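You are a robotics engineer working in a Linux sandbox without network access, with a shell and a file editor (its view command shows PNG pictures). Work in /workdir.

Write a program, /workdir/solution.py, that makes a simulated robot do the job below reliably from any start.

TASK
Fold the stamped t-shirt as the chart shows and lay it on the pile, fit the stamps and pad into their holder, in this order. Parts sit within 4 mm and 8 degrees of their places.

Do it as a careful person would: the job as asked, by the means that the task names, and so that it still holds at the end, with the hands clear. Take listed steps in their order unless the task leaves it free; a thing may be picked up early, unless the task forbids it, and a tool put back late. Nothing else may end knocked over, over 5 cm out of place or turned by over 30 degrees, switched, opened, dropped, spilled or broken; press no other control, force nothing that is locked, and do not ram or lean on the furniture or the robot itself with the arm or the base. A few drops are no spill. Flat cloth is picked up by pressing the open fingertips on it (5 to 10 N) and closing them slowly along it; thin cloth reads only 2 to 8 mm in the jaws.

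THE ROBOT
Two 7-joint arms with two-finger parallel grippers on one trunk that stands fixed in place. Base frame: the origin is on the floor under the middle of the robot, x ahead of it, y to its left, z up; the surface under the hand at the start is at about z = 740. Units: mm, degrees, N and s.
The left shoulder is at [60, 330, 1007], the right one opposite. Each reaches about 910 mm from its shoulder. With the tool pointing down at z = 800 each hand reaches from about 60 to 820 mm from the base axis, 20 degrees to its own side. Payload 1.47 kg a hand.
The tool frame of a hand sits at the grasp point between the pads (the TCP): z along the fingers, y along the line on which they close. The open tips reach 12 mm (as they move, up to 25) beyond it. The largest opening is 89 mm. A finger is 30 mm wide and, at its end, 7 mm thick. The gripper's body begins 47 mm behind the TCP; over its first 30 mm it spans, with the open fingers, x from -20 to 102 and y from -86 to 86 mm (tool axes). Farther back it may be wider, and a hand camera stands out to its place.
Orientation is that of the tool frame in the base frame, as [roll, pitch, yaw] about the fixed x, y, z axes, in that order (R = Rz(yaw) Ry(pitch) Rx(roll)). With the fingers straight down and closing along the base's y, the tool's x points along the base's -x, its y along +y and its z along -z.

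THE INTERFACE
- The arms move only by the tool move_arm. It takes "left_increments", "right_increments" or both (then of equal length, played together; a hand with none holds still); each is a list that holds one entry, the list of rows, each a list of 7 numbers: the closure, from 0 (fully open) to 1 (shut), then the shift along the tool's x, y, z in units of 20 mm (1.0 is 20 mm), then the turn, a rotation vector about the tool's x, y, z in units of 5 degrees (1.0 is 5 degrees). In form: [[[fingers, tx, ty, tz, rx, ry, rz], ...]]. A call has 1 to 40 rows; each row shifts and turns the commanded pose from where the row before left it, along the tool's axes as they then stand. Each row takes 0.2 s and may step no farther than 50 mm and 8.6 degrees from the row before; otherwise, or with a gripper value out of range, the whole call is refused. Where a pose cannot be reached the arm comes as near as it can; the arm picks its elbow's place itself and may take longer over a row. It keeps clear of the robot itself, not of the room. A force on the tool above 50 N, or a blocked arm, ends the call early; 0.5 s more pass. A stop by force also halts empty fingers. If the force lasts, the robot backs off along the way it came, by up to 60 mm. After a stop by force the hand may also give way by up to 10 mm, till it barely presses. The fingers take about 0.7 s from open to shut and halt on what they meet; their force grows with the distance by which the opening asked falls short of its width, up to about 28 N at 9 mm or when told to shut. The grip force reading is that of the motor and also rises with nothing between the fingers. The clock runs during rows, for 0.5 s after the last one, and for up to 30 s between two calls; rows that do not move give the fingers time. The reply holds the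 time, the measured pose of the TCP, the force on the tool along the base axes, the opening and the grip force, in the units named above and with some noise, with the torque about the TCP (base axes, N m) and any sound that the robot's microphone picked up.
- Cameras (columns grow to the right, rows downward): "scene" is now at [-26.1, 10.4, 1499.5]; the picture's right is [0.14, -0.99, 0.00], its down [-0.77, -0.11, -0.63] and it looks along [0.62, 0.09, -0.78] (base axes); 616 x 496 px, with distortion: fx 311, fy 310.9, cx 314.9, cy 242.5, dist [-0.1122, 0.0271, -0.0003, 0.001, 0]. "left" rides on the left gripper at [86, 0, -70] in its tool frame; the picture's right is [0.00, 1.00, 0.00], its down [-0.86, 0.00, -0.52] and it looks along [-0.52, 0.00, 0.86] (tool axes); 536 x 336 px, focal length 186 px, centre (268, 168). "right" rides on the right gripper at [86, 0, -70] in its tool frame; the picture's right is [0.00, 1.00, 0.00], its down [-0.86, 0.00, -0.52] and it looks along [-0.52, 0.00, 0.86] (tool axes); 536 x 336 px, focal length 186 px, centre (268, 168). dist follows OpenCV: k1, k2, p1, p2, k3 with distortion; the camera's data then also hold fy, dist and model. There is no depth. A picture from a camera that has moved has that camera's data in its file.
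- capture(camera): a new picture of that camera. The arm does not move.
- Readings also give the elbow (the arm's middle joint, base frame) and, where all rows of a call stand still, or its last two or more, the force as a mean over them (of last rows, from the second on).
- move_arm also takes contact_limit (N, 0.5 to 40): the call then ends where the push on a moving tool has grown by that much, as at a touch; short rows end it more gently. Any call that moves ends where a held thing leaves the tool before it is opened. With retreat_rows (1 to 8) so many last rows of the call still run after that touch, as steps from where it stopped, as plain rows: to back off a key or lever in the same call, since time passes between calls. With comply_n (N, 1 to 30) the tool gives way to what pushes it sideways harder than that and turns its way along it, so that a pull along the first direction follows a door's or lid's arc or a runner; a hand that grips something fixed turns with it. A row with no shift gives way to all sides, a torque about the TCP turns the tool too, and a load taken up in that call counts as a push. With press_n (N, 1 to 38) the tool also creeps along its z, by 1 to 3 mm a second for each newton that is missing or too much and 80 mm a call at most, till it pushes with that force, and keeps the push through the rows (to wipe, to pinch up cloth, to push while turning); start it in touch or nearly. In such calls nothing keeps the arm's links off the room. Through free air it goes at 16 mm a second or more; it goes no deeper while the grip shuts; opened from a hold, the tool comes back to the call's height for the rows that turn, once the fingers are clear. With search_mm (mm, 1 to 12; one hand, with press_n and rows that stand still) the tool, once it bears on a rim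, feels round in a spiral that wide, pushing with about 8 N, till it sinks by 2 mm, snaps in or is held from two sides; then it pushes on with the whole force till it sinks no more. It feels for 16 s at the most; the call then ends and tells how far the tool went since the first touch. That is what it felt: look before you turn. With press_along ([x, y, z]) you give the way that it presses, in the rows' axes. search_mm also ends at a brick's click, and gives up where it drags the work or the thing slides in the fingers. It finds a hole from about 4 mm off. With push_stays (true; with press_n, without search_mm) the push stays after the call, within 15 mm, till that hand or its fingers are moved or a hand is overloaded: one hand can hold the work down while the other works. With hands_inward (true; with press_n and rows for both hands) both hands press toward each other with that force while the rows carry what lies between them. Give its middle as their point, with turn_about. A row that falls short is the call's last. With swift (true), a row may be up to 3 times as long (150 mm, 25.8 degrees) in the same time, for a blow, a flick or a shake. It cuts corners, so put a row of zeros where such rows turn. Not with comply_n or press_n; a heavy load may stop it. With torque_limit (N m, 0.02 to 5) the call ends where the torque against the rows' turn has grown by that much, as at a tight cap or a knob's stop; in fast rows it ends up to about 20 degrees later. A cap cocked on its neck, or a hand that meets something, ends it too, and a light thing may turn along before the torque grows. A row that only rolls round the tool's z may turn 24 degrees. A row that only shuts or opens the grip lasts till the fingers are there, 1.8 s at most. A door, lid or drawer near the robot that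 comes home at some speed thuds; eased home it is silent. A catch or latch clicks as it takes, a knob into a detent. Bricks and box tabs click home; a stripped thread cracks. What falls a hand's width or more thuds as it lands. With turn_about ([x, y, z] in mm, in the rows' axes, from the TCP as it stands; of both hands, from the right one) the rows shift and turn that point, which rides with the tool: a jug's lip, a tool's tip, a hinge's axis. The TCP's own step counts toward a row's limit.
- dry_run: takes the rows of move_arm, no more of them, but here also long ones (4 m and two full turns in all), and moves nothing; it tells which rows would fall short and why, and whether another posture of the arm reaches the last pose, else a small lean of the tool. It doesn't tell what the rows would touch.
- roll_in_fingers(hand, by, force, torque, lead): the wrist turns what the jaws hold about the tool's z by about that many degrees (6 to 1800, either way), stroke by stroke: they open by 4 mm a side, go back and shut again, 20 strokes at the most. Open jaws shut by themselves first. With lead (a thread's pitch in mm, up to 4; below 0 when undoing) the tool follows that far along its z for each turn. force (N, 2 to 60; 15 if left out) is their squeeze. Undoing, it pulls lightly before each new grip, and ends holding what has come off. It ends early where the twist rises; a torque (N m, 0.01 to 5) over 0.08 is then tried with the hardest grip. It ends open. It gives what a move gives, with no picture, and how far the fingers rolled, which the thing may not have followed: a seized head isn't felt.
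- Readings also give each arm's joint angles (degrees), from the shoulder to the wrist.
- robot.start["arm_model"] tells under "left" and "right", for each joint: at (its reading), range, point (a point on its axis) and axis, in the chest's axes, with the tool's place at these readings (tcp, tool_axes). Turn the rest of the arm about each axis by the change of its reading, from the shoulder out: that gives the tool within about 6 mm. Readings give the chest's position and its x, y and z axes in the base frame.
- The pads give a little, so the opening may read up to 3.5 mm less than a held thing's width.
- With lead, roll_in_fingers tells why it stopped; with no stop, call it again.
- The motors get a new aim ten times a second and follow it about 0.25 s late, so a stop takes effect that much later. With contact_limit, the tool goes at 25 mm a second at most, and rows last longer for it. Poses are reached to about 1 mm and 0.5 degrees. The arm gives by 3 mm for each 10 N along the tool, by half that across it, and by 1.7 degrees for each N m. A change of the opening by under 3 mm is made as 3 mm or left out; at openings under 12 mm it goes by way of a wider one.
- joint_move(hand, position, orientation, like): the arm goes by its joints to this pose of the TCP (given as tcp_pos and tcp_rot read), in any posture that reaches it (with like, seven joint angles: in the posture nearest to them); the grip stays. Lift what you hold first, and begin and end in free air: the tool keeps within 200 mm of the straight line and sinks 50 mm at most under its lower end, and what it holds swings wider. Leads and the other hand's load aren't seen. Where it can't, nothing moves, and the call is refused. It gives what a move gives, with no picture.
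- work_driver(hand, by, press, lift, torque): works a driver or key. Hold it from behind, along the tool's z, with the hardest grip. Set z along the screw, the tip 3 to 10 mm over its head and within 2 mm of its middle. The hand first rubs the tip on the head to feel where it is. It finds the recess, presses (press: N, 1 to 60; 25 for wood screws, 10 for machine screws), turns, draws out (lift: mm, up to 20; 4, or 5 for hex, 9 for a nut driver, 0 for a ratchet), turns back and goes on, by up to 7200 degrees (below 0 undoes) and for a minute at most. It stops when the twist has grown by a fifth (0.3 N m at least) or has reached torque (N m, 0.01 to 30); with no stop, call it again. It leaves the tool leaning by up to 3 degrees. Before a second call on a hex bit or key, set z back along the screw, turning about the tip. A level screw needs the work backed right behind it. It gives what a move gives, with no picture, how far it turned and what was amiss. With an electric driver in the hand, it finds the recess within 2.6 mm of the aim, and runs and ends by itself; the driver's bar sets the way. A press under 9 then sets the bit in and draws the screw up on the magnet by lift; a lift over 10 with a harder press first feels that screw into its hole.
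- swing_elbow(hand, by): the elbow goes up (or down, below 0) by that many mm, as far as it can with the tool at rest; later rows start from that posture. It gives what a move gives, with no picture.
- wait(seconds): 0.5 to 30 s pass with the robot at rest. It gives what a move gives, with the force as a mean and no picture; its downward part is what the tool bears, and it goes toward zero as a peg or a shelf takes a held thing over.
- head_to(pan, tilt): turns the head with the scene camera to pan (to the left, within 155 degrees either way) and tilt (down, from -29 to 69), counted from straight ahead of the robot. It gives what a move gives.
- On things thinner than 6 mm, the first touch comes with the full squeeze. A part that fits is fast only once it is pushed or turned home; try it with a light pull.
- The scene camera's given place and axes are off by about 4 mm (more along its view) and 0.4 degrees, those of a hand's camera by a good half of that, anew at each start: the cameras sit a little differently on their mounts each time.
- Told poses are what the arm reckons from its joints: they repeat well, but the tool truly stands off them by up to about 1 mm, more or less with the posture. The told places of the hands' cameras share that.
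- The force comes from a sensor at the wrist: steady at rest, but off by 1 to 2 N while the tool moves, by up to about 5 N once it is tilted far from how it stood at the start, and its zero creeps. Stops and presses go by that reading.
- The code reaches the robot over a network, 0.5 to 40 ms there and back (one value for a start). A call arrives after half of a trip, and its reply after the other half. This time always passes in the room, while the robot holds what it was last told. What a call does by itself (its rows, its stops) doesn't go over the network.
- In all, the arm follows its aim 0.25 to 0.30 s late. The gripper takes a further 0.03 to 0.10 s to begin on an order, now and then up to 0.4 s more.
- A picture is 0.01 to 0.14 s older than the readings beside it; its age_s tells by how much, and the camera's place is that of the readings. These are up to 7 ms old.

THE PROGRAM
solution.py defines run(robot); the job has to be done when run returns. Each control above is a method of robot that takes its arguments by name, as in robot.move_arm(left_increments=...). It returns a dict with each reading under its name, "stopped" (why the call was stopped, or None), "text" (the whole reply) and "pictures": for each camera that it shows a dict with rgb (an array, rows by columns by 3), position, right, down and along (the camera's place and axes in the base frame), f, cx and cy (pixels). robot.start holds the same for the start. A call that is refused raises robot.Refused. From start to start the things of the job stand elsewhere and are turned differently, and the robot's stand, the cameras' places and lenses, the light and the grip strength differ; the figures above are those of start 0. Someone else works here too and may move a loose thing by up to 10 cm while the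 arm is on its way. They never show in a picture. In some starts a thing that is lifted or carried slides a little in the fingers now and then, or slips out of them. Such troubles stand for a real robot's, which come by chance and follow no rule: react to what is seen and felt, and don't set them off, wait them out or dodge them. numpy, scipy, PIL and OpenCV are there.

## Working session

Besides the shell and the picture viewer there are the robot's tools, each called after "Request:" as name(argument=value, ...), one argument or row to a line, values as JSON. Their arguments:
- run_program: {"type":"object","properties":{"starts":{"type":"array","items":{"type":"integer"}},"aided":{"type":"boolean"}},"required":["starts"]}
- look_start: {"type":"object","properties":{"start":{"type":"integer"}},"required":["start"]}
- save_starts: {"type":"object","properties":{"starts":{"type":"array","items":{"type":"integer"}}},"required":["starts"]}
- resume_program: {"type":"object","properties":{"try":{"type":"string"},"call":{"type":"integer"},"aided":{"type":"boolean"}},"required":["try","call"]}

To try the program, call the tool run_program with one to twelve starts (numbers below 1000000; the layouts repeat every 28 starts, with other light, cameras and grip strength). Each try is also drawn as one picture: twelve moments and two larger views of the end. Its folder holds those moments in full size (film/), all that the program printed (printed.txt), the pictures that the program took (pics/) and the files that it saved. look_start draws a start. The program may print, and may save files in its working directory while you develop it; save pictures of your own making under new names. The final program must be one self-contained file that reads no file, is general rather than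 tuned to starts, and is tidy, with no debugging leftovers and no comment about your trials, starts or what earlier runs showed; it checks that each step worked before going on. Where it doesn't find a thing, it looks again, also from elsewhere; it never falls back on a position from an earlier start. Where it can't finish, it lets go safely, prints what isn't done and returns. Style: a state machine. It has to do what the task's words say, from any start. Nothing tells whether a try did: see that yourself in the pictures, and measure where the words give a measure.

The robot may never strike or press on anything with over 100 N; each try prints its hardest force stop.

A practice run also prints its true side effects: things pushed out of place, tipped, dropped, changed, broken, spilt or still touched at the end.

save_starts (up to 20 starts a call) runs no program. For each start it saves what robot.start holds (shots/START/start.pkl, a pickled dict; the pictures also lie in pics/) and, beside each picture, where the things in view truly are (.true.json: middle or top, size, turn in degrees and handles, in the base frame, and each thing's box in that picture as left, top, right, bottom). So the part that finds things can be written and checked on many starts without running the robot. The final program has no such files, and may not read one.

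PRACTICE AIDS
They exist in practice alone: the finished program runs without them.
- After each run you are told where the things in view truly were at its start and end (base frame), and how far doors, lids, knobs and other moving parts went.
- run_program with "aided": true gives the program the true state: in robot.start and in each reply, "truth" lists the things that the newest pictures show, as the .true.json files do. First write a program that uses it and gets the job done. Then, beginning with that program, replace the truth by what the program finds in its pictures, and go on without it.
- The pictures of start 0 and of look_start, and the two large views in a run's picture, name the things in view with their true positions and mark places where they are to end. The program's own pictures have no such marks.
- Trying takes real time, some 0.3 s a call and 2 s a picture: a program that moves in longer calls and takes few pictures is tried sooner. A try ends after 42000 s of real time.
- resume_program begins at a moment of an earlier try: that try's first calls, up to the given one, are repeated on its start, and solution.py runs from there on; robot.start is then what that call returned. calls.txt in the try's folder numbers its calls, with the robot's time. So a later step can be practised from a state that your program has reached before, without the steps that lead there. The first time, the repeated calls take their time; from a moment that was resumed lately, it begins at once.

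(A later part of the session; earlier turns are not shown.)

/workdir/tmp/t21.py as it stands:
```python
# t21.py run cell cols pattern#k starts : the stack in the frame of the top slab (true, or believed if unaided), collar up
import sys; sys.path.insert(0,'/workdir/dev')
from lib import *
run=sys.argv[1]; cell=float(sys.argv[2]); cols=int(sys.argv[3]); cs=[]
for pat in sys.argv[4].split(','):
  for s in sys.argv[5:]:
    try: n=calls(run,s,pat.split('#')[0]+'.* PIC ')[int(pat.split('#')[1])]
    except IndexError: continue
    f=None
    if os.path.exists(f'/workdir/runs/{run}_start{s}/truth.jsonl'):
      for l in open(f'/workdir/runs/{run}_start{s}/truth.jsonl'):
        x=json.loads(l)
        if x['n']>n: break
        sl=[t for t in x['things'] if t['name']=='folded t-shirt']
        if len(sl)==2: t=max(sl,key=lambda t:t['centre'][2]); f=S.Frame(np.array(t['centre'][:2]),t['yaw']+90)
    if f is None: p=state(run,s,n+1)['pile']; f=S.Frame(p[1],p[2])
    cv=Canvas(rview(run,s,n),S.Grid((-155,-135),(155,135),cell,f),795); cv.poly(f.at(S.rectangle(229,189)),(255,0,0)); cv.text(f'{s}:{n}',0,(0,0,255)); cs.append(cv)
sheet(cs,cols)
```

Request:
run_program(
  starts=[460,488,471,467,452,456,474,468,470,463,475,457],
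  aided=true,
)

```text
start 460: the program ran to its end; ended at 629 s after 359 calls; force stops 0; side effects: none; picture: runs/024_start460/film.png
truly, at the start (base frame, mm): stamped t-shirt middle [551.0, -147.0, 766.0], its own corners (two of the hem, then the upper outer ends) [[570.0, -153.0, 741.0], [531.0, -98.0, 741.0], [507.0, -64.0, 745.0], [623.0, -215.0, 741.0]], the middle of its top edge [542.0, -33.0, 741.0], 24% lying open; stamp holder middle [623.0, 177.0, 748.0], turned -177.0 degrees; round fabric stamp middle [325.0, 65.0, 754.0], turned 159.0 degrees; square fabric stamp middle [528.0, 337.0, 754.0], turned -179.0 degrees; hexagon fabric stamp middle [442.0, 43.0, 754.0], turned -2.0 degrees; oblong fabric stamp middle [351.0, 296.0, 754.0], turned -89.0 degrees; fabric ink pad middle [415.0, 206.0, 751.0], turned 0.0 degrees; folding chart middle [760.0, -145.0, 873.0], turned -77.0 degrees
truly, at the end (base frame, mm): stamped t-shirt middle [423.0, -538.0, 798.0], its own corners (two of the hem, then the upper outer ends) [[393.0, -453.0, 779.0], [447.0, -610.0, 783.0], [463.0, -487.0, 806.0], [453.0, -455.0, 785.0]], the middle of its top edge [550.0, -501.0, 783.0], 28% lying open; stamp holder middle [620.0, 177.0, 748.0], turned -176.0 degrees; round fabric stamp middle [681.0, 150.0, 762.0], turned -135.0 degrees; square fabric stamp middle [623.0, 147.0, 762.0], turned -176.0 degrees; hexagon fabric stamp middle [676.0, 209.0, 762.0], turned 64.0 degrees; oblong fabric stamp middle [618.0, 205.0, 762.0], turned -176.0 degrees; fabric ink pad middle [565.0, 174.0, 759.0], turned 4.0 degrees; folded t-shirt middle [444.0, -540.0, 771.0], turned -75.0 degrees; folded t-shirt middle [452.0, -532.0, 750.0], turned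 -78.0 degrees
Done.

start 488: the program ran to its end; ended at 549 s after 300 calls; force stops 0; side effects: none; picture: runs/024_start488/film.png
truly, at the start (base frame, mm): stamped t-shirt middle [552.0, -147.0, 766.0], its own corners (two of the hem, then the upper outer ends) [[570.0, -152.0, 741.0], [531.0, -98.0, 741.0], [507.0, -64.0, 745.0], [623.0, -215.0, 741.0]], the middle of its top edge [542.0, -33.0, 741.0], 24% lying open; stamp holder middle [623.0, 177.0, 748.0], turned -177.0 degrees; round fabric stamp middle [325.0, 65.0, 754.0], turned 159.0 degrees; square fabric stamp middle [528.0, 338.0, 754.0], turned -179.0 degrees; hexagon fabric stamp middle [442.0, 43.0, 754.0], turned -2.0 degrees; oblong fabric stamp middle [351.0, 296.0, 754.0], turned -89.0 degrees; fabric ink pad middle [415.0, 206.0, 751.0], turned 0.0 degrees
truly, at the end (base frame, mm): stamped t-shirt middle [431.0, -536.0, 796.0], its own corners (two of the hem, then the upper outer ends) [[512.0, -476.0, 787.0], [523.0, -534.0, 791.0], [441.0, -524.0, 805.0], [431.0, -490.0, 800.0]], the middle of its top edge [540.0, -498.0, 783.0], 27% lying open; stamp holder middle [625.0, 176.0, 748.0], turned -177.0 degrees; round fabric stamp middle [685.0, 148.0, 762.0], turned -148.0 degrees; square fabric stamp middle [626.0, 144.0, 762.0], turned -177.0 degrees; hexagon fabric stamp middle [681.0, 208.0, 762.0], turned 3.0 degrees; oblong fabric stamp middle [624.0, 204.0, 762.0], turned -177.0 degrees; fabric ink pad middle [568.0, 172.0, 759.0], turned 3.0 degrees; folded t-shirt middle [446.0, -544.0, 771.0], turned -76.0 degrees; folded t-shirt middle [453.0, -534.0, 750.0], turned -79.0 degrees
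Done.

start 471: the program ran to its end; ended at 775 s after 475 calls; force stops 0; side effects: none; picture: runs/024_start471/film.png
truly, at the start (base frame, mm): stamped t-shirt middle [532.0, -147.0, 766.0], its own corners (two of the hem, then the upper outer ends) [[550.0, -153.0, 741.0], [513.0, -98.0, 741.0], [489.0, -63.0, 745.0], [602.0, -217.0, 741.0]], the middle of its top edge [525.0, -33.0, 741.0], 24% lying open; stamp holder middle [653.0, 149.0, 748.0], turned -84.0 degrees; round fabric stamp middle [352.0, 239.0, 754.0], turned -125.0 degrees; square fabric stamp middle [460.0, 49.0, 754.0], turned 136.0 degrees; hexagon fabric stamp middle [499.0, 460.0, 754.0], turned -24.0 degrees; oblong fabric stamp middle [428.0, 151.0, 754.0], turned -65.0 degrees; fabric ink pad middle [558.0, 333.0, 751.0], turned -170.0 degrees
truly, at the end (base frame, mm): stamped t-shirt middle [581.0, -525.0, 796.0], its own corners (two of the hem, then the upper outer ends) [[666.0, -476.0, 794.0], [661.0, -565.0, 791.0], [628.0, -562.0, 802.0], [596.0, -532.0, 793.0]], the middle of its top edge [698.0, -556.0, 782.0], 28% lying open; stamp holder middle [654.0, 148.0, 748.0], turned -84.0 degrees; round fabric stamp middle [679.0, 210.0, 762.0], turned -141.0 degrees; square fabric stamp middle [686.0, 152.0, 762.0], turned 96.0 degrees; hexagon fabric stamp middle [619.0, 202.0, 762.0], turned -24.0 degrees; oblong fabric stamp middle [627.0, 145.0, 762.0], turned -83.0 degrees; fabric ink pad middle [660.0, 92.0, 759.0], turned 96.0 degrees
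Trying to fit the stamps and the pad: the ink pad is not squarely in the fingers
Trying to fit the stamps and the pad: the ink pad is not squarely in the fingers
Trying to fit the stamps and the pad: the ink pad is not squarely in the fingers
Done.

start 467: the program ran to its end; ended at 614 s after 329 calls; force stops 0; side effects: none; picture: runs/024_start467/film.png
truly, at the start (base frame, mm): stamped t-shirt middle [535.0, -327.0, 766.0], its own corners (two of the hem, then the upper outer ends) [[551.0, -337.0, 741.0], [529.0, -274.0, 741.0], [514.0, -234.0, 745.0], [586.0, -412.0, 741.0]], the middle of its top edge [557.0, -214.0, 741.0], 24% lying open; stamp holder middle [628.0, 190.0, 748.0], turned 143.0 degrees; round fabric stamp middle [625.0, 19.0, 754.0], turned 114.0 degrees; square fabric stamp middle [478.0, 244.0, 754.0], turned 30.0 degrees; hexagon fabric stamp middle [460.0, -151.0, 754.0], turned 20.0 degrees; oblong fabric stamp middle [489.0, 17.0, 754.0], turned -102.0 degrees; fabric ink pad middle [574.0, -116.0, 751.0], turned 59.0 degrees
truly, at the end (base frame, mm): stamped t-shirt middle [473.0, -638.0, 796.0], its own corners (two of the hem, then the upper outer ends) [[540.0, -593.0, 793.0], [538.0, -664.0, 785.0], [537.0, -669.0, 795.0], [489.0, -606.0, 794.0]], the middle of its top edge [604.0, -637.0, 782.0], 27% lying open; stamp holder middle [631.0, 188.0, 748.0], turned 144.0 degrees; round fabric stamp middle [660.0, 128.0, 762.0], turned 93.0 degrees; square fabric stamp middle [612.0, 162.0, 762.0], turned 54.0 degrees; hexagon fabric stamp middle [695.0, 178.0, 762.0], turned 84.0 degrees; oblong fabric stamp middle [647.0, 209.0, 762.0], turned -36.0 degrees; fabric ink pad middle [587.0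, 222.0, 759.0], turned -37.0 degrees; folded t-shirt middle [490.0, -640.0, 771.0], turned -90.0 degrees; folded t-shirt middle [496.0, -642.0, 750.0], turned -93.0 degrees
Done.

start 452: the program ran to its end; ended at 620 s after 293 calls; force stops 0; side effects: none; picture: runs/024_start452/film.png
truly, at the start (base frame, mm): stamped t-shirt middle [604.0, -591.0, 766.0], its own corners (two of the hem, then the upper outer ends) [[622.0, -595.0, 741.0], [580.0, -543.0, 741.0], [554.0, -510.0, 745.0], [679.0, -654.0, 741.0]], the middle of its top edge [587.0, -477.0, 741.0], 24% lying open; stamp holder middle [679.0, -209.0, 748.0], turned 82.0 degrees; round fabric stamp middle [467.0, -332.0, 754.0], turned 141.0 degrees; square fabric stamp middle [404.0, -35.0, 754.0], turned -91.0 degrees; hexagon fabric stamp middle [348.0, -200.0, 754.0], turned 99.0 degrees; oblong fabric stamp middle [341.0, -316.0, 754.0], turned -172.0 degrees; fabric ink pad middle [486.0, -72.0, 751.0], turned 169.0 degrees
truly, at the end (base frame, mm): stamped t-shirt middle [474.0, -953.0, 797.0], its own corners (two of the hem, then the upper outer ends) [[541.0, -931.0, 797.0], [556.0, -988.0, 786.0], [491.0, -958.0, 804.0], [506.0, -915.0, 800.0]], the middle of its top edge [596.0, -956.0, 784.0], 27% lying open; stamp holder middle [635.0, 3.0, 748.0], turned 48.0 degrees; round fabric stamp middle [325.0, 393.0, 754.0], turned -123.0 degrees; square fabric stamp middle [324.0, 230.0, 754.0], turned -91.0 degrees; hexagon fabric stamp middle [419.0, 391.0, 754.0], turned 150.0 degrees; oblong fabric stamp middle [327.0, 313.0, 754.0], turned -82.0 degrees; fabric ink pad middle [629.0, 247.0, 751.0], turned 169.0 degrees; folded t-shirt middle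 [489.0, -963.0, 771.0], turned -94.0 degrees; folded t-shirt middle [496.0, -971.0, 750.0], turned -98.0 degrees
Trying to clear the work zone: the ink pad is not squarely in the fingers
Trying to clear the work zone: stopped in row 7 (right hand): the held thing left the tool; the commanded pose is now the measured one
Trying to clear the work zone: stopped in row 15 (left hand): the held thing left the tool; the commanded pose is now the measured one
Trying to put the holder back: stopped in row 15 (right hand): the held thing left the tool; the commanded pose is now the measured one

start 456: the program ran to its end; ended at 554 s after 297 calls; force stops 0; side effects: none; picture: runs/024_start456/film.png
truly, at the start (base frame, mm): stamped t-shirt middle [400.0, -165.0, 766.0], its own corners (two of the hem, then the upper outer ends) [[414.0, -178.0, 741.0], [405.0, -112.0, 741.0], [399.0, -71.0, 745.0], [433.0, -259.0, 741.0]], the middle of its top edge [445.0, -59.0, 741.0], 24% lying open; stamp holder middle [535.0, 186.0, 748.0], turned -7.0 degrees; round fabric stamp middle [249.0, 329.0, 754.0], turned 128.0 degrees; square fabric stamp middle [343.0, 180.0, 754.0], turned -28.0 degrees; hexagon fabric stamp middle [523.0, 335.0, 754.0], turned 158.0 degrees; oblong fabric stamp middle [351.0, 30.0, 754.0], turned -44.0 degrees; fabric ink pad middle [342.0, 323.0, 751.0], turned 12.0 degrees; folding chart middle [743.0, -141.0, 873.0], turned -91.0 degrees
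truly, at the end (base frame, mm): stamped t-shirt middle [516.0, -529.0, 795.0], its own corners (two of the hem, then the upper outer ends) [[617.0, -545.0, 789.0], [599.0, -593.0, 789.0], [529.0, -609.0, 790.0], [562.0, -459.0, 790.0]], the middle of its top edge [612.0, -593.0, 784.0], 28% lying open; stamp holder middle [536.0, 186.0, 748.0], turned -7.0 degrees; round fabric stamp middle [482.0, 224.0, 762.0], turned 160.0 degrees; square fabric stamp middle [540.0, 216.0, 762.0], turned -8.0 degrees; hexagon fabric stamp middle [475.0, 165.0, 762.0], turned 112.0 degrees; oblong fabric stamp middle [533.0, 160.0, 762.0], turned -7.0 degrees; fabric ink pad middle [592.0, 179.0, 759.0], turned -7.0 degrees; folded t-shirt middle [531.0, -532.0, 771.0], turned -110.0 degrees; folded t-shirt middle [536.0, -529.0, 750.0], turned -114.0 degrees; bar tray middle [538.0, 900.0, 745.0], turned -90.0 degrees; side bar middle [573.0, 825.0, 752.0], turned 0.0 degrees
Done.

start 474: the program ran to its end; ended at 560 s after 314 calls; force stops 0; side effects: none; picture: runs/024_start474/film.png
truly, at the start (base frame, mm): stamped t-shirt middle [537.0, -199.0, 766.0], its own corners (two of the hem, then the upper outer ends) [[553.0, -208.0, 741.0], [529.0, -146.0, 741.0], [513.0, -107.0, 745.0], [590.0, -282.0, 741.0]], the middle of its top edge [555.0, -85.0, 741.0], 24% lying open; stamp holder middle [662.0, 246.0, 748.0], turned -162.0 degrees; round fabric stamp middle [312.0, 291.0, 754.0], turned -163.0 degrees; square fabric stamp middle [412.0, 230.0, 754.0], turned -180.0 degrees; hexagon fabric stamp middle [366.0, 148.0, 754.0], turned -71.0 degrees; oblong fabric stamp middle [566.0, 81.0, 754.0], turned 168.0 degrees; fabric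 ink pad middle [492.0, 275.0, 751.0], turned 150.0 degrees
truly, at the end (base frame, mm): stamped t-shirt middle [431.0, -612.0, 798.0], its own corners (two of the hem, then the upper outer ends) [[517.0, -572.0, 792.0], [530.0, -623.0, 793.0], [450.0, -612.0, 799.0], [437.0, -626.0, 807.0]], the middle of its top edge [544.0, -614.0, 783.0], 25% lying open; stamp holder middle [662.0, 249.0, 748.0], turned -162.0 degrees; round fabric stamp middle [726.0, 238.0, 762.0], turned 173.0 degrees; square fabric stamp middle [672.0, 220.0, 762.0], turned -161.0 degrees; hexagon fabric stamp middle [707.0, 295.0, 762.0], turned -101.0 degrees; oblong fabric stamp middle [653.0, 275.0, 762.0], turned -162.0 degrees; fabric ink pad middle [610.0, 231.0, 759.0], turned -162.0 degrees; folded t-shirt middle [440.0, -604.0, 771.0], turned -80.0 degrees; folded t-shirt middle [449.0, -595.0, 750.0], turned -82.0 degrees
Done.

start 468: the program ran to its end; ended at 561 s after 313 calls; force stops 0; side effects: none; picture: runs/024_start468/film.png
truly, at the start (base frame, mm): stamped t-shirt middle [512.0, -183.0, 766.0], its own corners (two of the hem, then the upper outer ends) [[531.0, -186.0, 741.0], [489.0, -135.0, 741.0], [462.0, -102.0, 745.0], [588.0, -245.0, 741.0]], the middle of its top edge [495.0, -69.0, 741.0], 24% lying open; stamp holder middle [549.0, 150.0, 748.0], turned 174.0 degrees; round fabric stamp middle [354.0, 64.0, 754.0], turned 166.0 degrees; square fabric stamp middle [332.0, 286.0, 754.0], turned -122.0 degrees; hexagon fabric stamp middle [426.0, 35.0, 754.0], turned -4.0 degrees; oblong fabric stamp middle [402.0, 228.0, 754.0], turned 87.0 degrees; fabric ink pad middle [489.0, 338.0, 751.0], turned -164.0 degrees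; folding chart middle [716.0, -263.0, 873.0], turned -88.0 degrees; folded t-shirt middle [380.0, -403.0, 771.0], turned -63.0 degrees; folded t-shirt middle [387.0, -398.0, 750.0], turned -66.0 degrees
truly, at the end (base frame, mm): stamped t-shirt middle [372.0, -406.0, 796.0], its own corners (two of the hem, then the upper outer ends) [[440.0, -323.0, 787.0], [478.0, -384.0, 787.0], [416.0, -439.0, 794.0], [359.0, -356.0, 800.0]], the middle of its top edge [466.0, -348.0, 785.0], 25% lying open; stamp holder middle [548.0, 152.0, 748.0], turned 173.0 degrees; round fabric stamp middle [602.0, 114.0, 762.0], turned -171.0 degrees; square fabric stamp middle [545.0, 120.0, 762.0], turned 173.0 degrees; hexagon fabric stamp middle [610.0, 173.0, 762.0], turned -7.0 degrees; oblong fabric stamp middle [552.0, 179.0, 762.0], turned -7.0 degrees; fabric ink pad middle [493.0, 158.0, 759.0], turned 173.0 degrees; folded t-shirt middle [385.0, -401.0, 771.0], turned -63.0 degrees; folded t-shirt middle [389.0, -400.0, 750.0], turned -66.0 degrees; bar tray middle [538.0, 900.0, 745.0], turned -90.0 degrees; side bar middle [573.0, 825.0, 752.0], turned 0.0 degrees
Done.

start 470: the program ran to its end; ended at 668 s after 358 calls; force stops 0; side effects: none; picture: runs/024_start470/film.png
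truly, at the start (base frame, mm): stamped t-shirt middle [561.0, -195.0, 766.0], its own corners (two of the hem, then the upper outer ends) [[578.0, -204.0, 741.0], [549.0, -143.0, 741.0], [531.0, -105.0, 745.0], [620.0, -275.0, 741.0]], the middle of its top edge [571.0, -81.0, 741.0], 24% lying open; stamp holder middle [717.0, 33.0, 748.0], turned 161.0 degrees; round fabric stamp middle [480.0, 302.0, 754.0], turned -178.0 degrees; square fabric stamp middle [342.0, 295.0, 754.0], turned -96.0 degrees; hexagon fabric stamp middle [398.0, -70.0, 754.0], turned 174.0 degrees; oblong fabric stamp middle [387.0, 169.0, 754.0], turned -22.0 degrees; fabric ink pad middle [552.0, 169.0, 751.0], turned 174.0 degrees; folded t-shirt middle [502.0, -542.0, 771.0], turned -80.0 degrees
truly, at the end (base frame, mm): stamped t-shirt middle [492.0, -545.0, 795.0], its own corners (two of the hem, then the upper outer ends) [[549.0, -501.0, 787.0], [565.0, -553.0, 790.0], [564.0, -569.0, 797.0], [494.0, -532.0, 798.0]], the middle of its top edge [619.0, -530.0, 777.0], 28% lying open; stamp holder middle [717.0, 32.0, 748.0], turned 161.0 degrees; round fabric stamp middle [763.0, -16.0, 762.0], turned 171.0 degrees; square fabric stamp middle [708.0, 3.0, 762.0], turned -110.0 degrees; hexagon fabric stamp middle [782.0, 40.0, 762.0], turned -139.0 degrees; oblong fabric stamp middle [726.0, 59.0, 762.0], turned -19.0 degrees; fabric ink pad middle [664.0, 50.0, 759.0], turned 161.0 degrees; folded t-shirt middle [500.0, -544.0, 771.0], turned -80.0 degrees; folded t-shirt middle [509.0, -536.0, 750.0], turned -83.0 degrees
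Trying to clear the work zone: stopped in row 5 (left hand): the held thing left the tool; the commanded pose is now the measured one
Trying to clear the work zone: the hexagon stamp is not where it was
Trying to fit the stamps and the pad: the oblong stamp is not where it was
Trying to fit the stamps and the pad: stopped in row 7 (left hand): the held thing left the tool; the commanded pose is now the measured one
Done.

start 463: the program ran to its end; ended at 539 s after 293 calls; force stops 0; side effects: none; picture: runs/024_start463/film.png
truly, at the start (base frame, mm): stamped t-shirt middle [455.0, -224.0, 766.0], its own corners (two of the hem, then the upper outer ends) [[473.0, -232.0, 741.0], [442.0, -173.0, 741.0], [422.0, -136.0, 745.0], [518.0, -301.0, 741.0]], the middle of its top edge [461.0, -110.0, 741.0], 24% lying open; stamp holder middle [508.0, 52.0, 748.0], turned -16.0 degrees; round fabric stamp middle [310.0, 80.0, 754.0], turned 119.0 degrees; square fabric stamp middle [345.0, 239.0, 754.0], turned -44.0 degrees; hexagon fabric stamp middle [278.0, 359.0, 754.0], turned -167.0 degrees; oblong fabric stamp middle [323.0, 168.0, 754.0], turned 54.0 degrees; fabric ink pad middle [413.0, 335.0, 751.0], turned 18.0 degrees; folding chart middle [753.0, -126.0, 873.0], turned -92.0 degrees
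truly, at the end (base frame, mm): stamped t-shirt middle [473.0, -538.0, 797.0], its own corners (two of the hem, then the upper outer ends) [[531.0, -471.0, 801.0], [575.0, -504.0, 790.0], [492.0, -535.0, 801.0], [490.0, -533.0, 792.0]], the middle of its top edge [570.0, -482.0, 783.0], 26% lying open; stamp holder middle [508.0, 50.0, 748.0], turned -17.0 degrees; round fabric stamp middle [461.0, 97.0, 762.0], turned 165.0 degrees; square fabric stamp middle [517.0, 81.0, 762.0], turned -106.0 degrees; hexagon fabric stamp middle [443.0, 39.0, 762.0], turned 164.0 degrees; oblong fabric stamp middle [501.0, 24.0, 762.0], turned 163.0 degrees; fabric ink pad middle [563.0, 34.0, 759.0], turned -17.0 degrees; folded t-shirt middle [476.0, -537.0, 771.0], turned -56.0 degrees; folded t-shirt middle [479.0, -536.0, 750.0], turned -60.0 degrees
Done.

start 475: the program ran to its end; ended at 672 s after 340 calls; force stops 0; side effects: none; picture: runs/024_start475/film.png
truly, at the start (base frame, mm): stamped t-shirt middle [648.0, -466.0, 766.0], its own corners (two of the hem, then the upper outer ends) [[664.0, -477.0, 741.0], [645.0, -413.0, 741.0], [632.0, -373.0, 745.0], [695.0, -553.0, 741.0]], the middle of its top edge [676.0, -354.0, 741.0], 24% lying open; stamp holder middle [705.0, -66.0, 748.0], turned 121.0 degrees; round fabric stamp middle [510.0, 152.0, 754.0], turned -81.0 degrees; square fabric stamp middle [509.0, -112.0, 754.0], turned 170.0 degrees; hexagon fabric stamp middle [444.0, -131.0, 754.0], turned -148.0 degrees; oblong fabric stamp middle [491.0, 31.0, 754.0], turned 65.0 degrees; fabric ink pad middle [507.0, -255.0, 751.0], turned 114.0 degrees
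truly, at the end (base frame, mm): stamped t-shirt middle [679.0, -817.0, 797.0], its own corners (two of the hem, then the upper outer ends) [[750.0, -779.0, 789.0], [746.0, -806.0, 790.0], [735.0, -841.0, 802.0], [699.0, -730.0, 803.0]], the middle of its top edge [805.0, -800.0, 783.0], 26% lying open; stamp holder middle [705.0, -67.0, 748.0], turned 121.0 degrees; round fabric stamp middle [709.0, -133.0, 762.0], turned -149.0 degrees; square fabric stamp middle [677.0, -82.0, 762.0], turned 121.0 degrees; hexagon fabric stamp middle [760.0, -101.0, 762.0], turned -119.0 degrees; oblong fabric stamp middle [729.0, -53.0, 762.0], turned 121.0 degrees; fabric ink pad middle [676.0, -19.0, 759.0], turned 121.0 degrees
Done.

start 457: the program ran to its end; ended at 583 s after 313 calls; force stops 0; side effects: none; picture: runs/024_start457/film.png
truly, at the start (base frame, mm): stamped t-shirt middle [598.0, -203.0, 766.0], its own corners (two of the hem, then the upper outer ends) [[616.0, -208.0, 741.0], [576.0, -154.0, 741.0], [550.0, -121.0, 745.0], [672.0, -268.0, 741.0]], the middle of its top edge [584.0, -89.0, 741.0], 24% lying open; stamp holder middle [700.0, 128.0, 748.0], turned 4.0 degrees; round fabric stamp middle [527.0, 100.0, 754.0], turned 17.0 degrees; square fabric stamp middle [356.0, 184.0, 754.0], turned -136.0 degrees; hexagon fabric stamp middle [444.0, 101.0, 754.0], turned 38.0 degrees; oblong fabric stamp middle [466.0, 297.0, 754.0], turned 171.0 degrees; fabric ink pad middle [490.0, 431.0, 751.0], turned 17.0 degrees
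truly, at the end (base frame, mm): stamped t-shirt middle [508.0, -572.0, 795.0], its own corners (two of the hem, then the upper outer ends) [[538.0, -488.0, 787.0], [587.0, -557.0, 794.0], [567.0, -570.0, 793.0], [549.0, -544.0, 790.0]], the middle of its top edge [616.0, -508.0, 776.0], 29% lying open; stamp holder middle [701.0, 128.0, 748.0], turned 4.0 degrees; round fabric stamp middle [640.0, 154.0, 762.0], turned 34.0 degrees; square fabric stamp middle [699.0, 159.0, 762.0], turned -176.0 degrees; hexagon fabric stamp middle [645.0, 95.0, 762.0], turned 5.0 degrees; oblong fabric stamp middle [703.0, 100.0, 762.0], turned -176.0 degrees; fabric ink pad middle [757.0, 131.0, 759.0], turned 4.0 degrees; folded t-shirt middle [516.0, -572.0, 771.0], turned -58.0 degrees; folded t-shirt middle [521.0, -571.0, 750.0], turned -61.0 degrees
Trying to clear the work zone: the square stamp is not where it was
Trying to fit the stamps and the pad: stopped in row 1 (left hand): the held thing left the tool; the commanded pose is now the measured one
Done.
```

```bash
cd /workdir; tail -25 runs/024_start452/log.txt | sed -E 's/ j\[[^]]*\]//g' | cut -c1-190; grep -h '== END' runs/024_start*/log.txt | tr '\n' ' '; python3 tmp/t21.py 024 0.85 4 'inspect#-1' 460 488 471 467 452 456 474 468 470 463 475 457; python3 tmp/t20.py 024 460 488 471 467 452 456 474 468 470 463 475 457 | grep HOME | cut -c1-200
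```

```text
278 shove<return_pile 16 t592 R7961 r[485, -812, 760] o88.8 F[0, 0, 0] 
279 shove<return_pile 8 t594 R7987 r[492, -827, 829] o88.8 F[0, 0, 0] 
  .. shove ([('right', 90, 0, 12)], '(431.6,-301.1,-4.2)', '(483.0,-963.9,-4.7)')
== RETURN_PILE call 279 t 594
280 travel<close_view<sight_pile<return_pile 6 t596 R7991 r[439, -894, 1025] o88.8 F[0, 0, 0] 
281 close_view<sight_pile<return_pile PIC right [[541, -931, 797], [556, -988, 786], [491, -958, 804], [506, -915, 800]] neck [596, -956, 784] top 824.0
  .. sight_pile pile(487.2,-957.5,-3.1)
== RETURN_HOLDER call 281 t 596
  .. plan ('holder(468.2,265.1,0.2)', 'holder(677.2,-208.8,82.3)', 'right', 270, 0)
282 travel<approach<carry<bring 19 t602 R8004 r[426, 239, 913] o88.8 F[0, 0, -1] 
283 sight<approach<carry<bring PIC right [[541, -931, 797], [556, -988, 786], [491, -958, 804], [506, -915, 800]] neck [596, -956, 784] top 824.0
  .. sight holder(467.1,265.7,0.1)
284 carry<bring<return_holder 5 t604 R8010 r[467, 240, 788] o88.8 F[0, -1, 0] 
285 carry<bring<return_holder 1 t606 R8014 r[468, 241, 767] o88.8 F[0, 0, 0] 
286 grip<carry<bring<return_holder 1 t607 R8018 r[468, 241, 767] o73.6 F[0, 0, 0] 
287 skim<carry<bring<return_holder 16 t610 R8029 r[659, -31, 781] o0.0 F[-1, 1, 6] STOP stopped in row 15 (right hand): the held thing left the tool; the commanded pose is now th
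!! TROUBLE stopped in row 15 (right hand): the held thing left the tool; the commanded pose is now the measured one
288 let_go 1 t612 R8034 r[660, -31, 781] o44.4 F[0, 0, 0] 
289 let_go 5 t614 R8037 l[171, 731, 908] o88.4 F[1, 0, 0] r[661, -34, 870] o44.4 F[0, 0, -1] 
290 let_go 3 t615 R8041 l[171, 731, 908] o60.4 F[0, 0, 0] r[661, -34, 869] o60.4 F[0, 0, 0] 
== RETURN_HOLDER call 290 t 615
291 travel<rest<overview<finish 15 t619 R8050 r[171, -730, 905] o60.4 F[0, 0, -1] 
292 look_toward<overview<finish head_to t620 R8053 
293 look_toward<overview<finish PIC scene [[541, -931, 797], [556, -988, 786], [491, -958, 804], [506, -915, 800]] neck [596, -956, 784] top 824.0
== END t 619.9 real 8054
== END t 619.9 real 8054 == END t 554.4 real 6611 == END t 583.3 real 6871 == END t 628.6 real 7276 == END t 539.4 real 6439 == END t 614.2 real 7092 == END t 561.2 real 6356 == END t 668.3 real 6744 == END t 774.6 real 7623 == END t 560.0 real 6573 == END t 672.0 real 7184 == END t 549.3 real 6841 460 198 mid [-20, 7] corners [-108, -72] [-116, 78] [112, -80] [104, 91] neck [112, 10] 783 top 822 low slab [10, 6] -3 HOME [-3, 4] 1
488 197 mid [-13, 11] corners [-101, -83] [-110, 82] [103, -74] [84, 110] neck [102, 22] 783 top 820 low slab [9, 8] -3 HOME [-2, -1] 0
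471 184 mid [-7, -2] corners [-103, -82] [-105, 82] [104, -94] [112, 73] neck [114, -14] 782 top 817 low slab [7, -5] -2 HOME [-2, 0] 0
467 227 mid [-17, 2] corners [-112, -76] [-112, 76] [115, -68] [110, 82] neck [114, 3] 782 top 820 low slab [6, -2] -3 HOME [0, -1] 1
452 281 mid [-16, 9] corners [-108, -79] [-115, 88] [108, -76] [101, 92] neck [106, 14] 784 top 824 low slab [8, -7] -4 HOME [3, 3] 1
456 187 mid [-15, -2] corners [-118, -85] [-101, 91] [80, -107] [101, 60] neck [97, -30] 784 top 817 low slab [4, 5] -4 HOME [1, -6] 7
474 210 mid [-10, -6] corners [-107, -85] [-98, 84] [97, -96] [106, 68] neck [101, -28] 783 top 823 low slab [10, 7] -2 HOME [-5, 0] 1
468 210 mid [-14, 1] corners [-104, -81] [-107, 78] [102, -73] [95, 81] neck [96, 10] 785 top 819 low slab [4, -1] -3 HOME [5, 0] 0
470 218 mid [-8, 0] corners [-103, -80] [-107, 84] [113, -87] [122, 73] neck [120, -7] 777 top 818 low slab [10, 6] -3 HOME [-2, -2] 0
463 187 mid [-3, 1] corners [-92, -83] [-100, 78] [106, -84] [98, 80] neck [109, -7] 783 top 824 low slab [3, -1] -4 HOME [-1, 3] 2
475 222 mid [-15, 2] corners [-110, -80] [-106, 86] [128, -61] [108, 69] neck [112, -9] 783 top 823 low slab [10, 5] -3 HOME [-4, 4] 2
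457 202 mid [-7, 4] corners [-106, -81] [-106, 83] [112, -84] [109, 90] neck [119, 1] 776 top 818 low slab [5, -2] -3 HOME [-15, -10] 2
```

View /workdir/tmp/a.png

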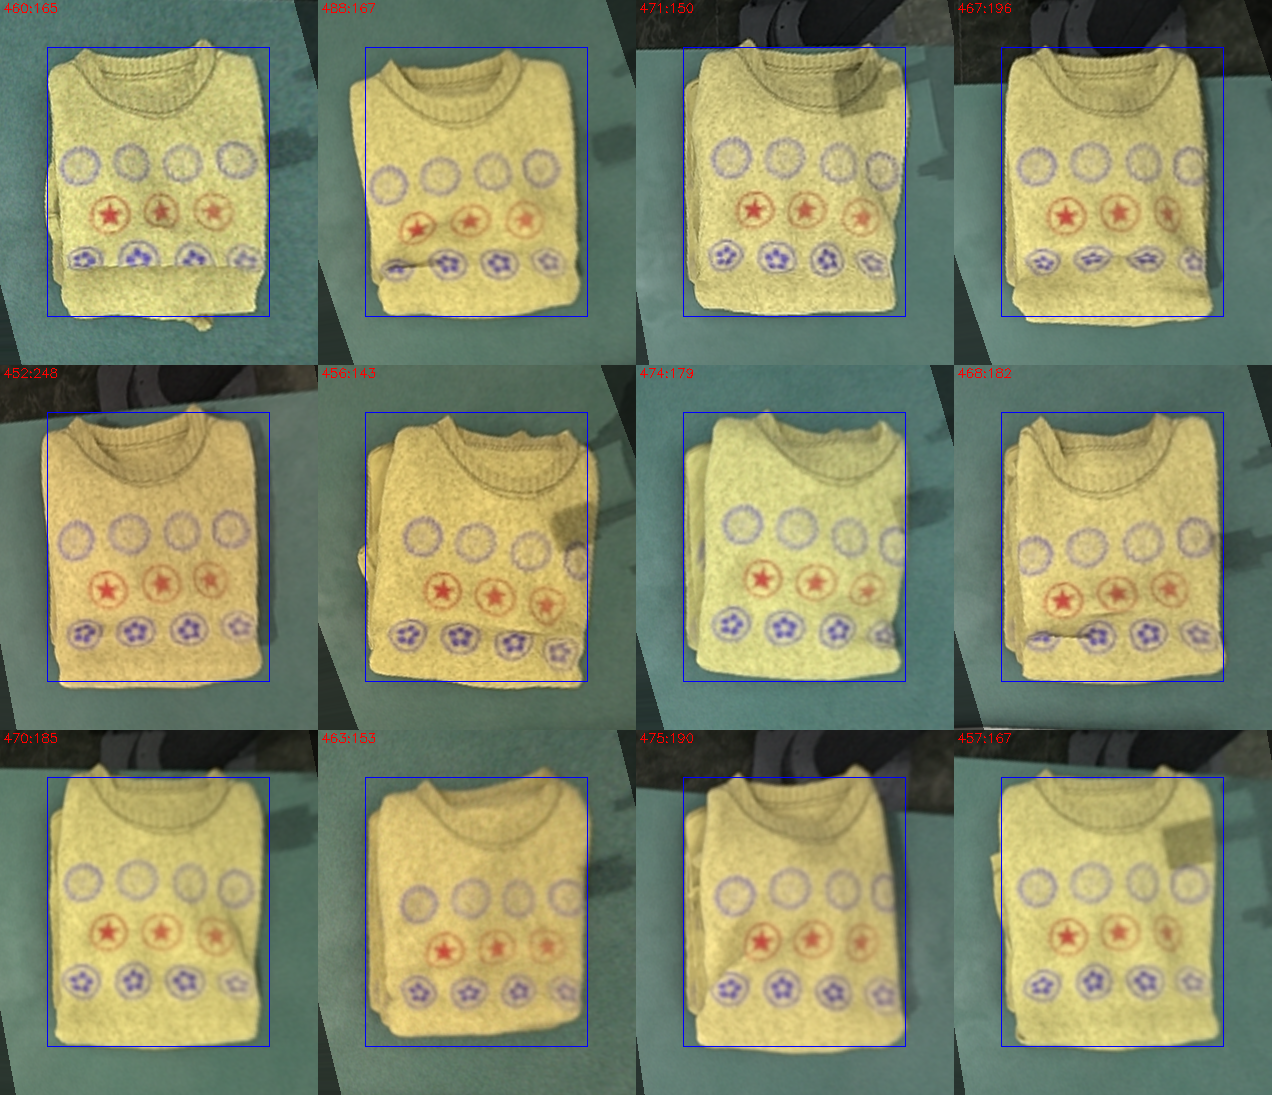

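```bash
cd /workdir && ls && wc -l src/*
```

```text
__pycache__
build.sh
dev
pics
runs
shots
solution.py
src
start0
tmp
   160 src/a_head.py
   269 src/b_arms.py
   351 src/c_vision.py
    74 src/d_table.py
   119 src/e_cloth.py
   254 src/f_scene.py
   238 src/g_carry.py
   166 src/g_pile.py
   252 src/h_fold.py
   182 src/i_job.py
  2065 total
```

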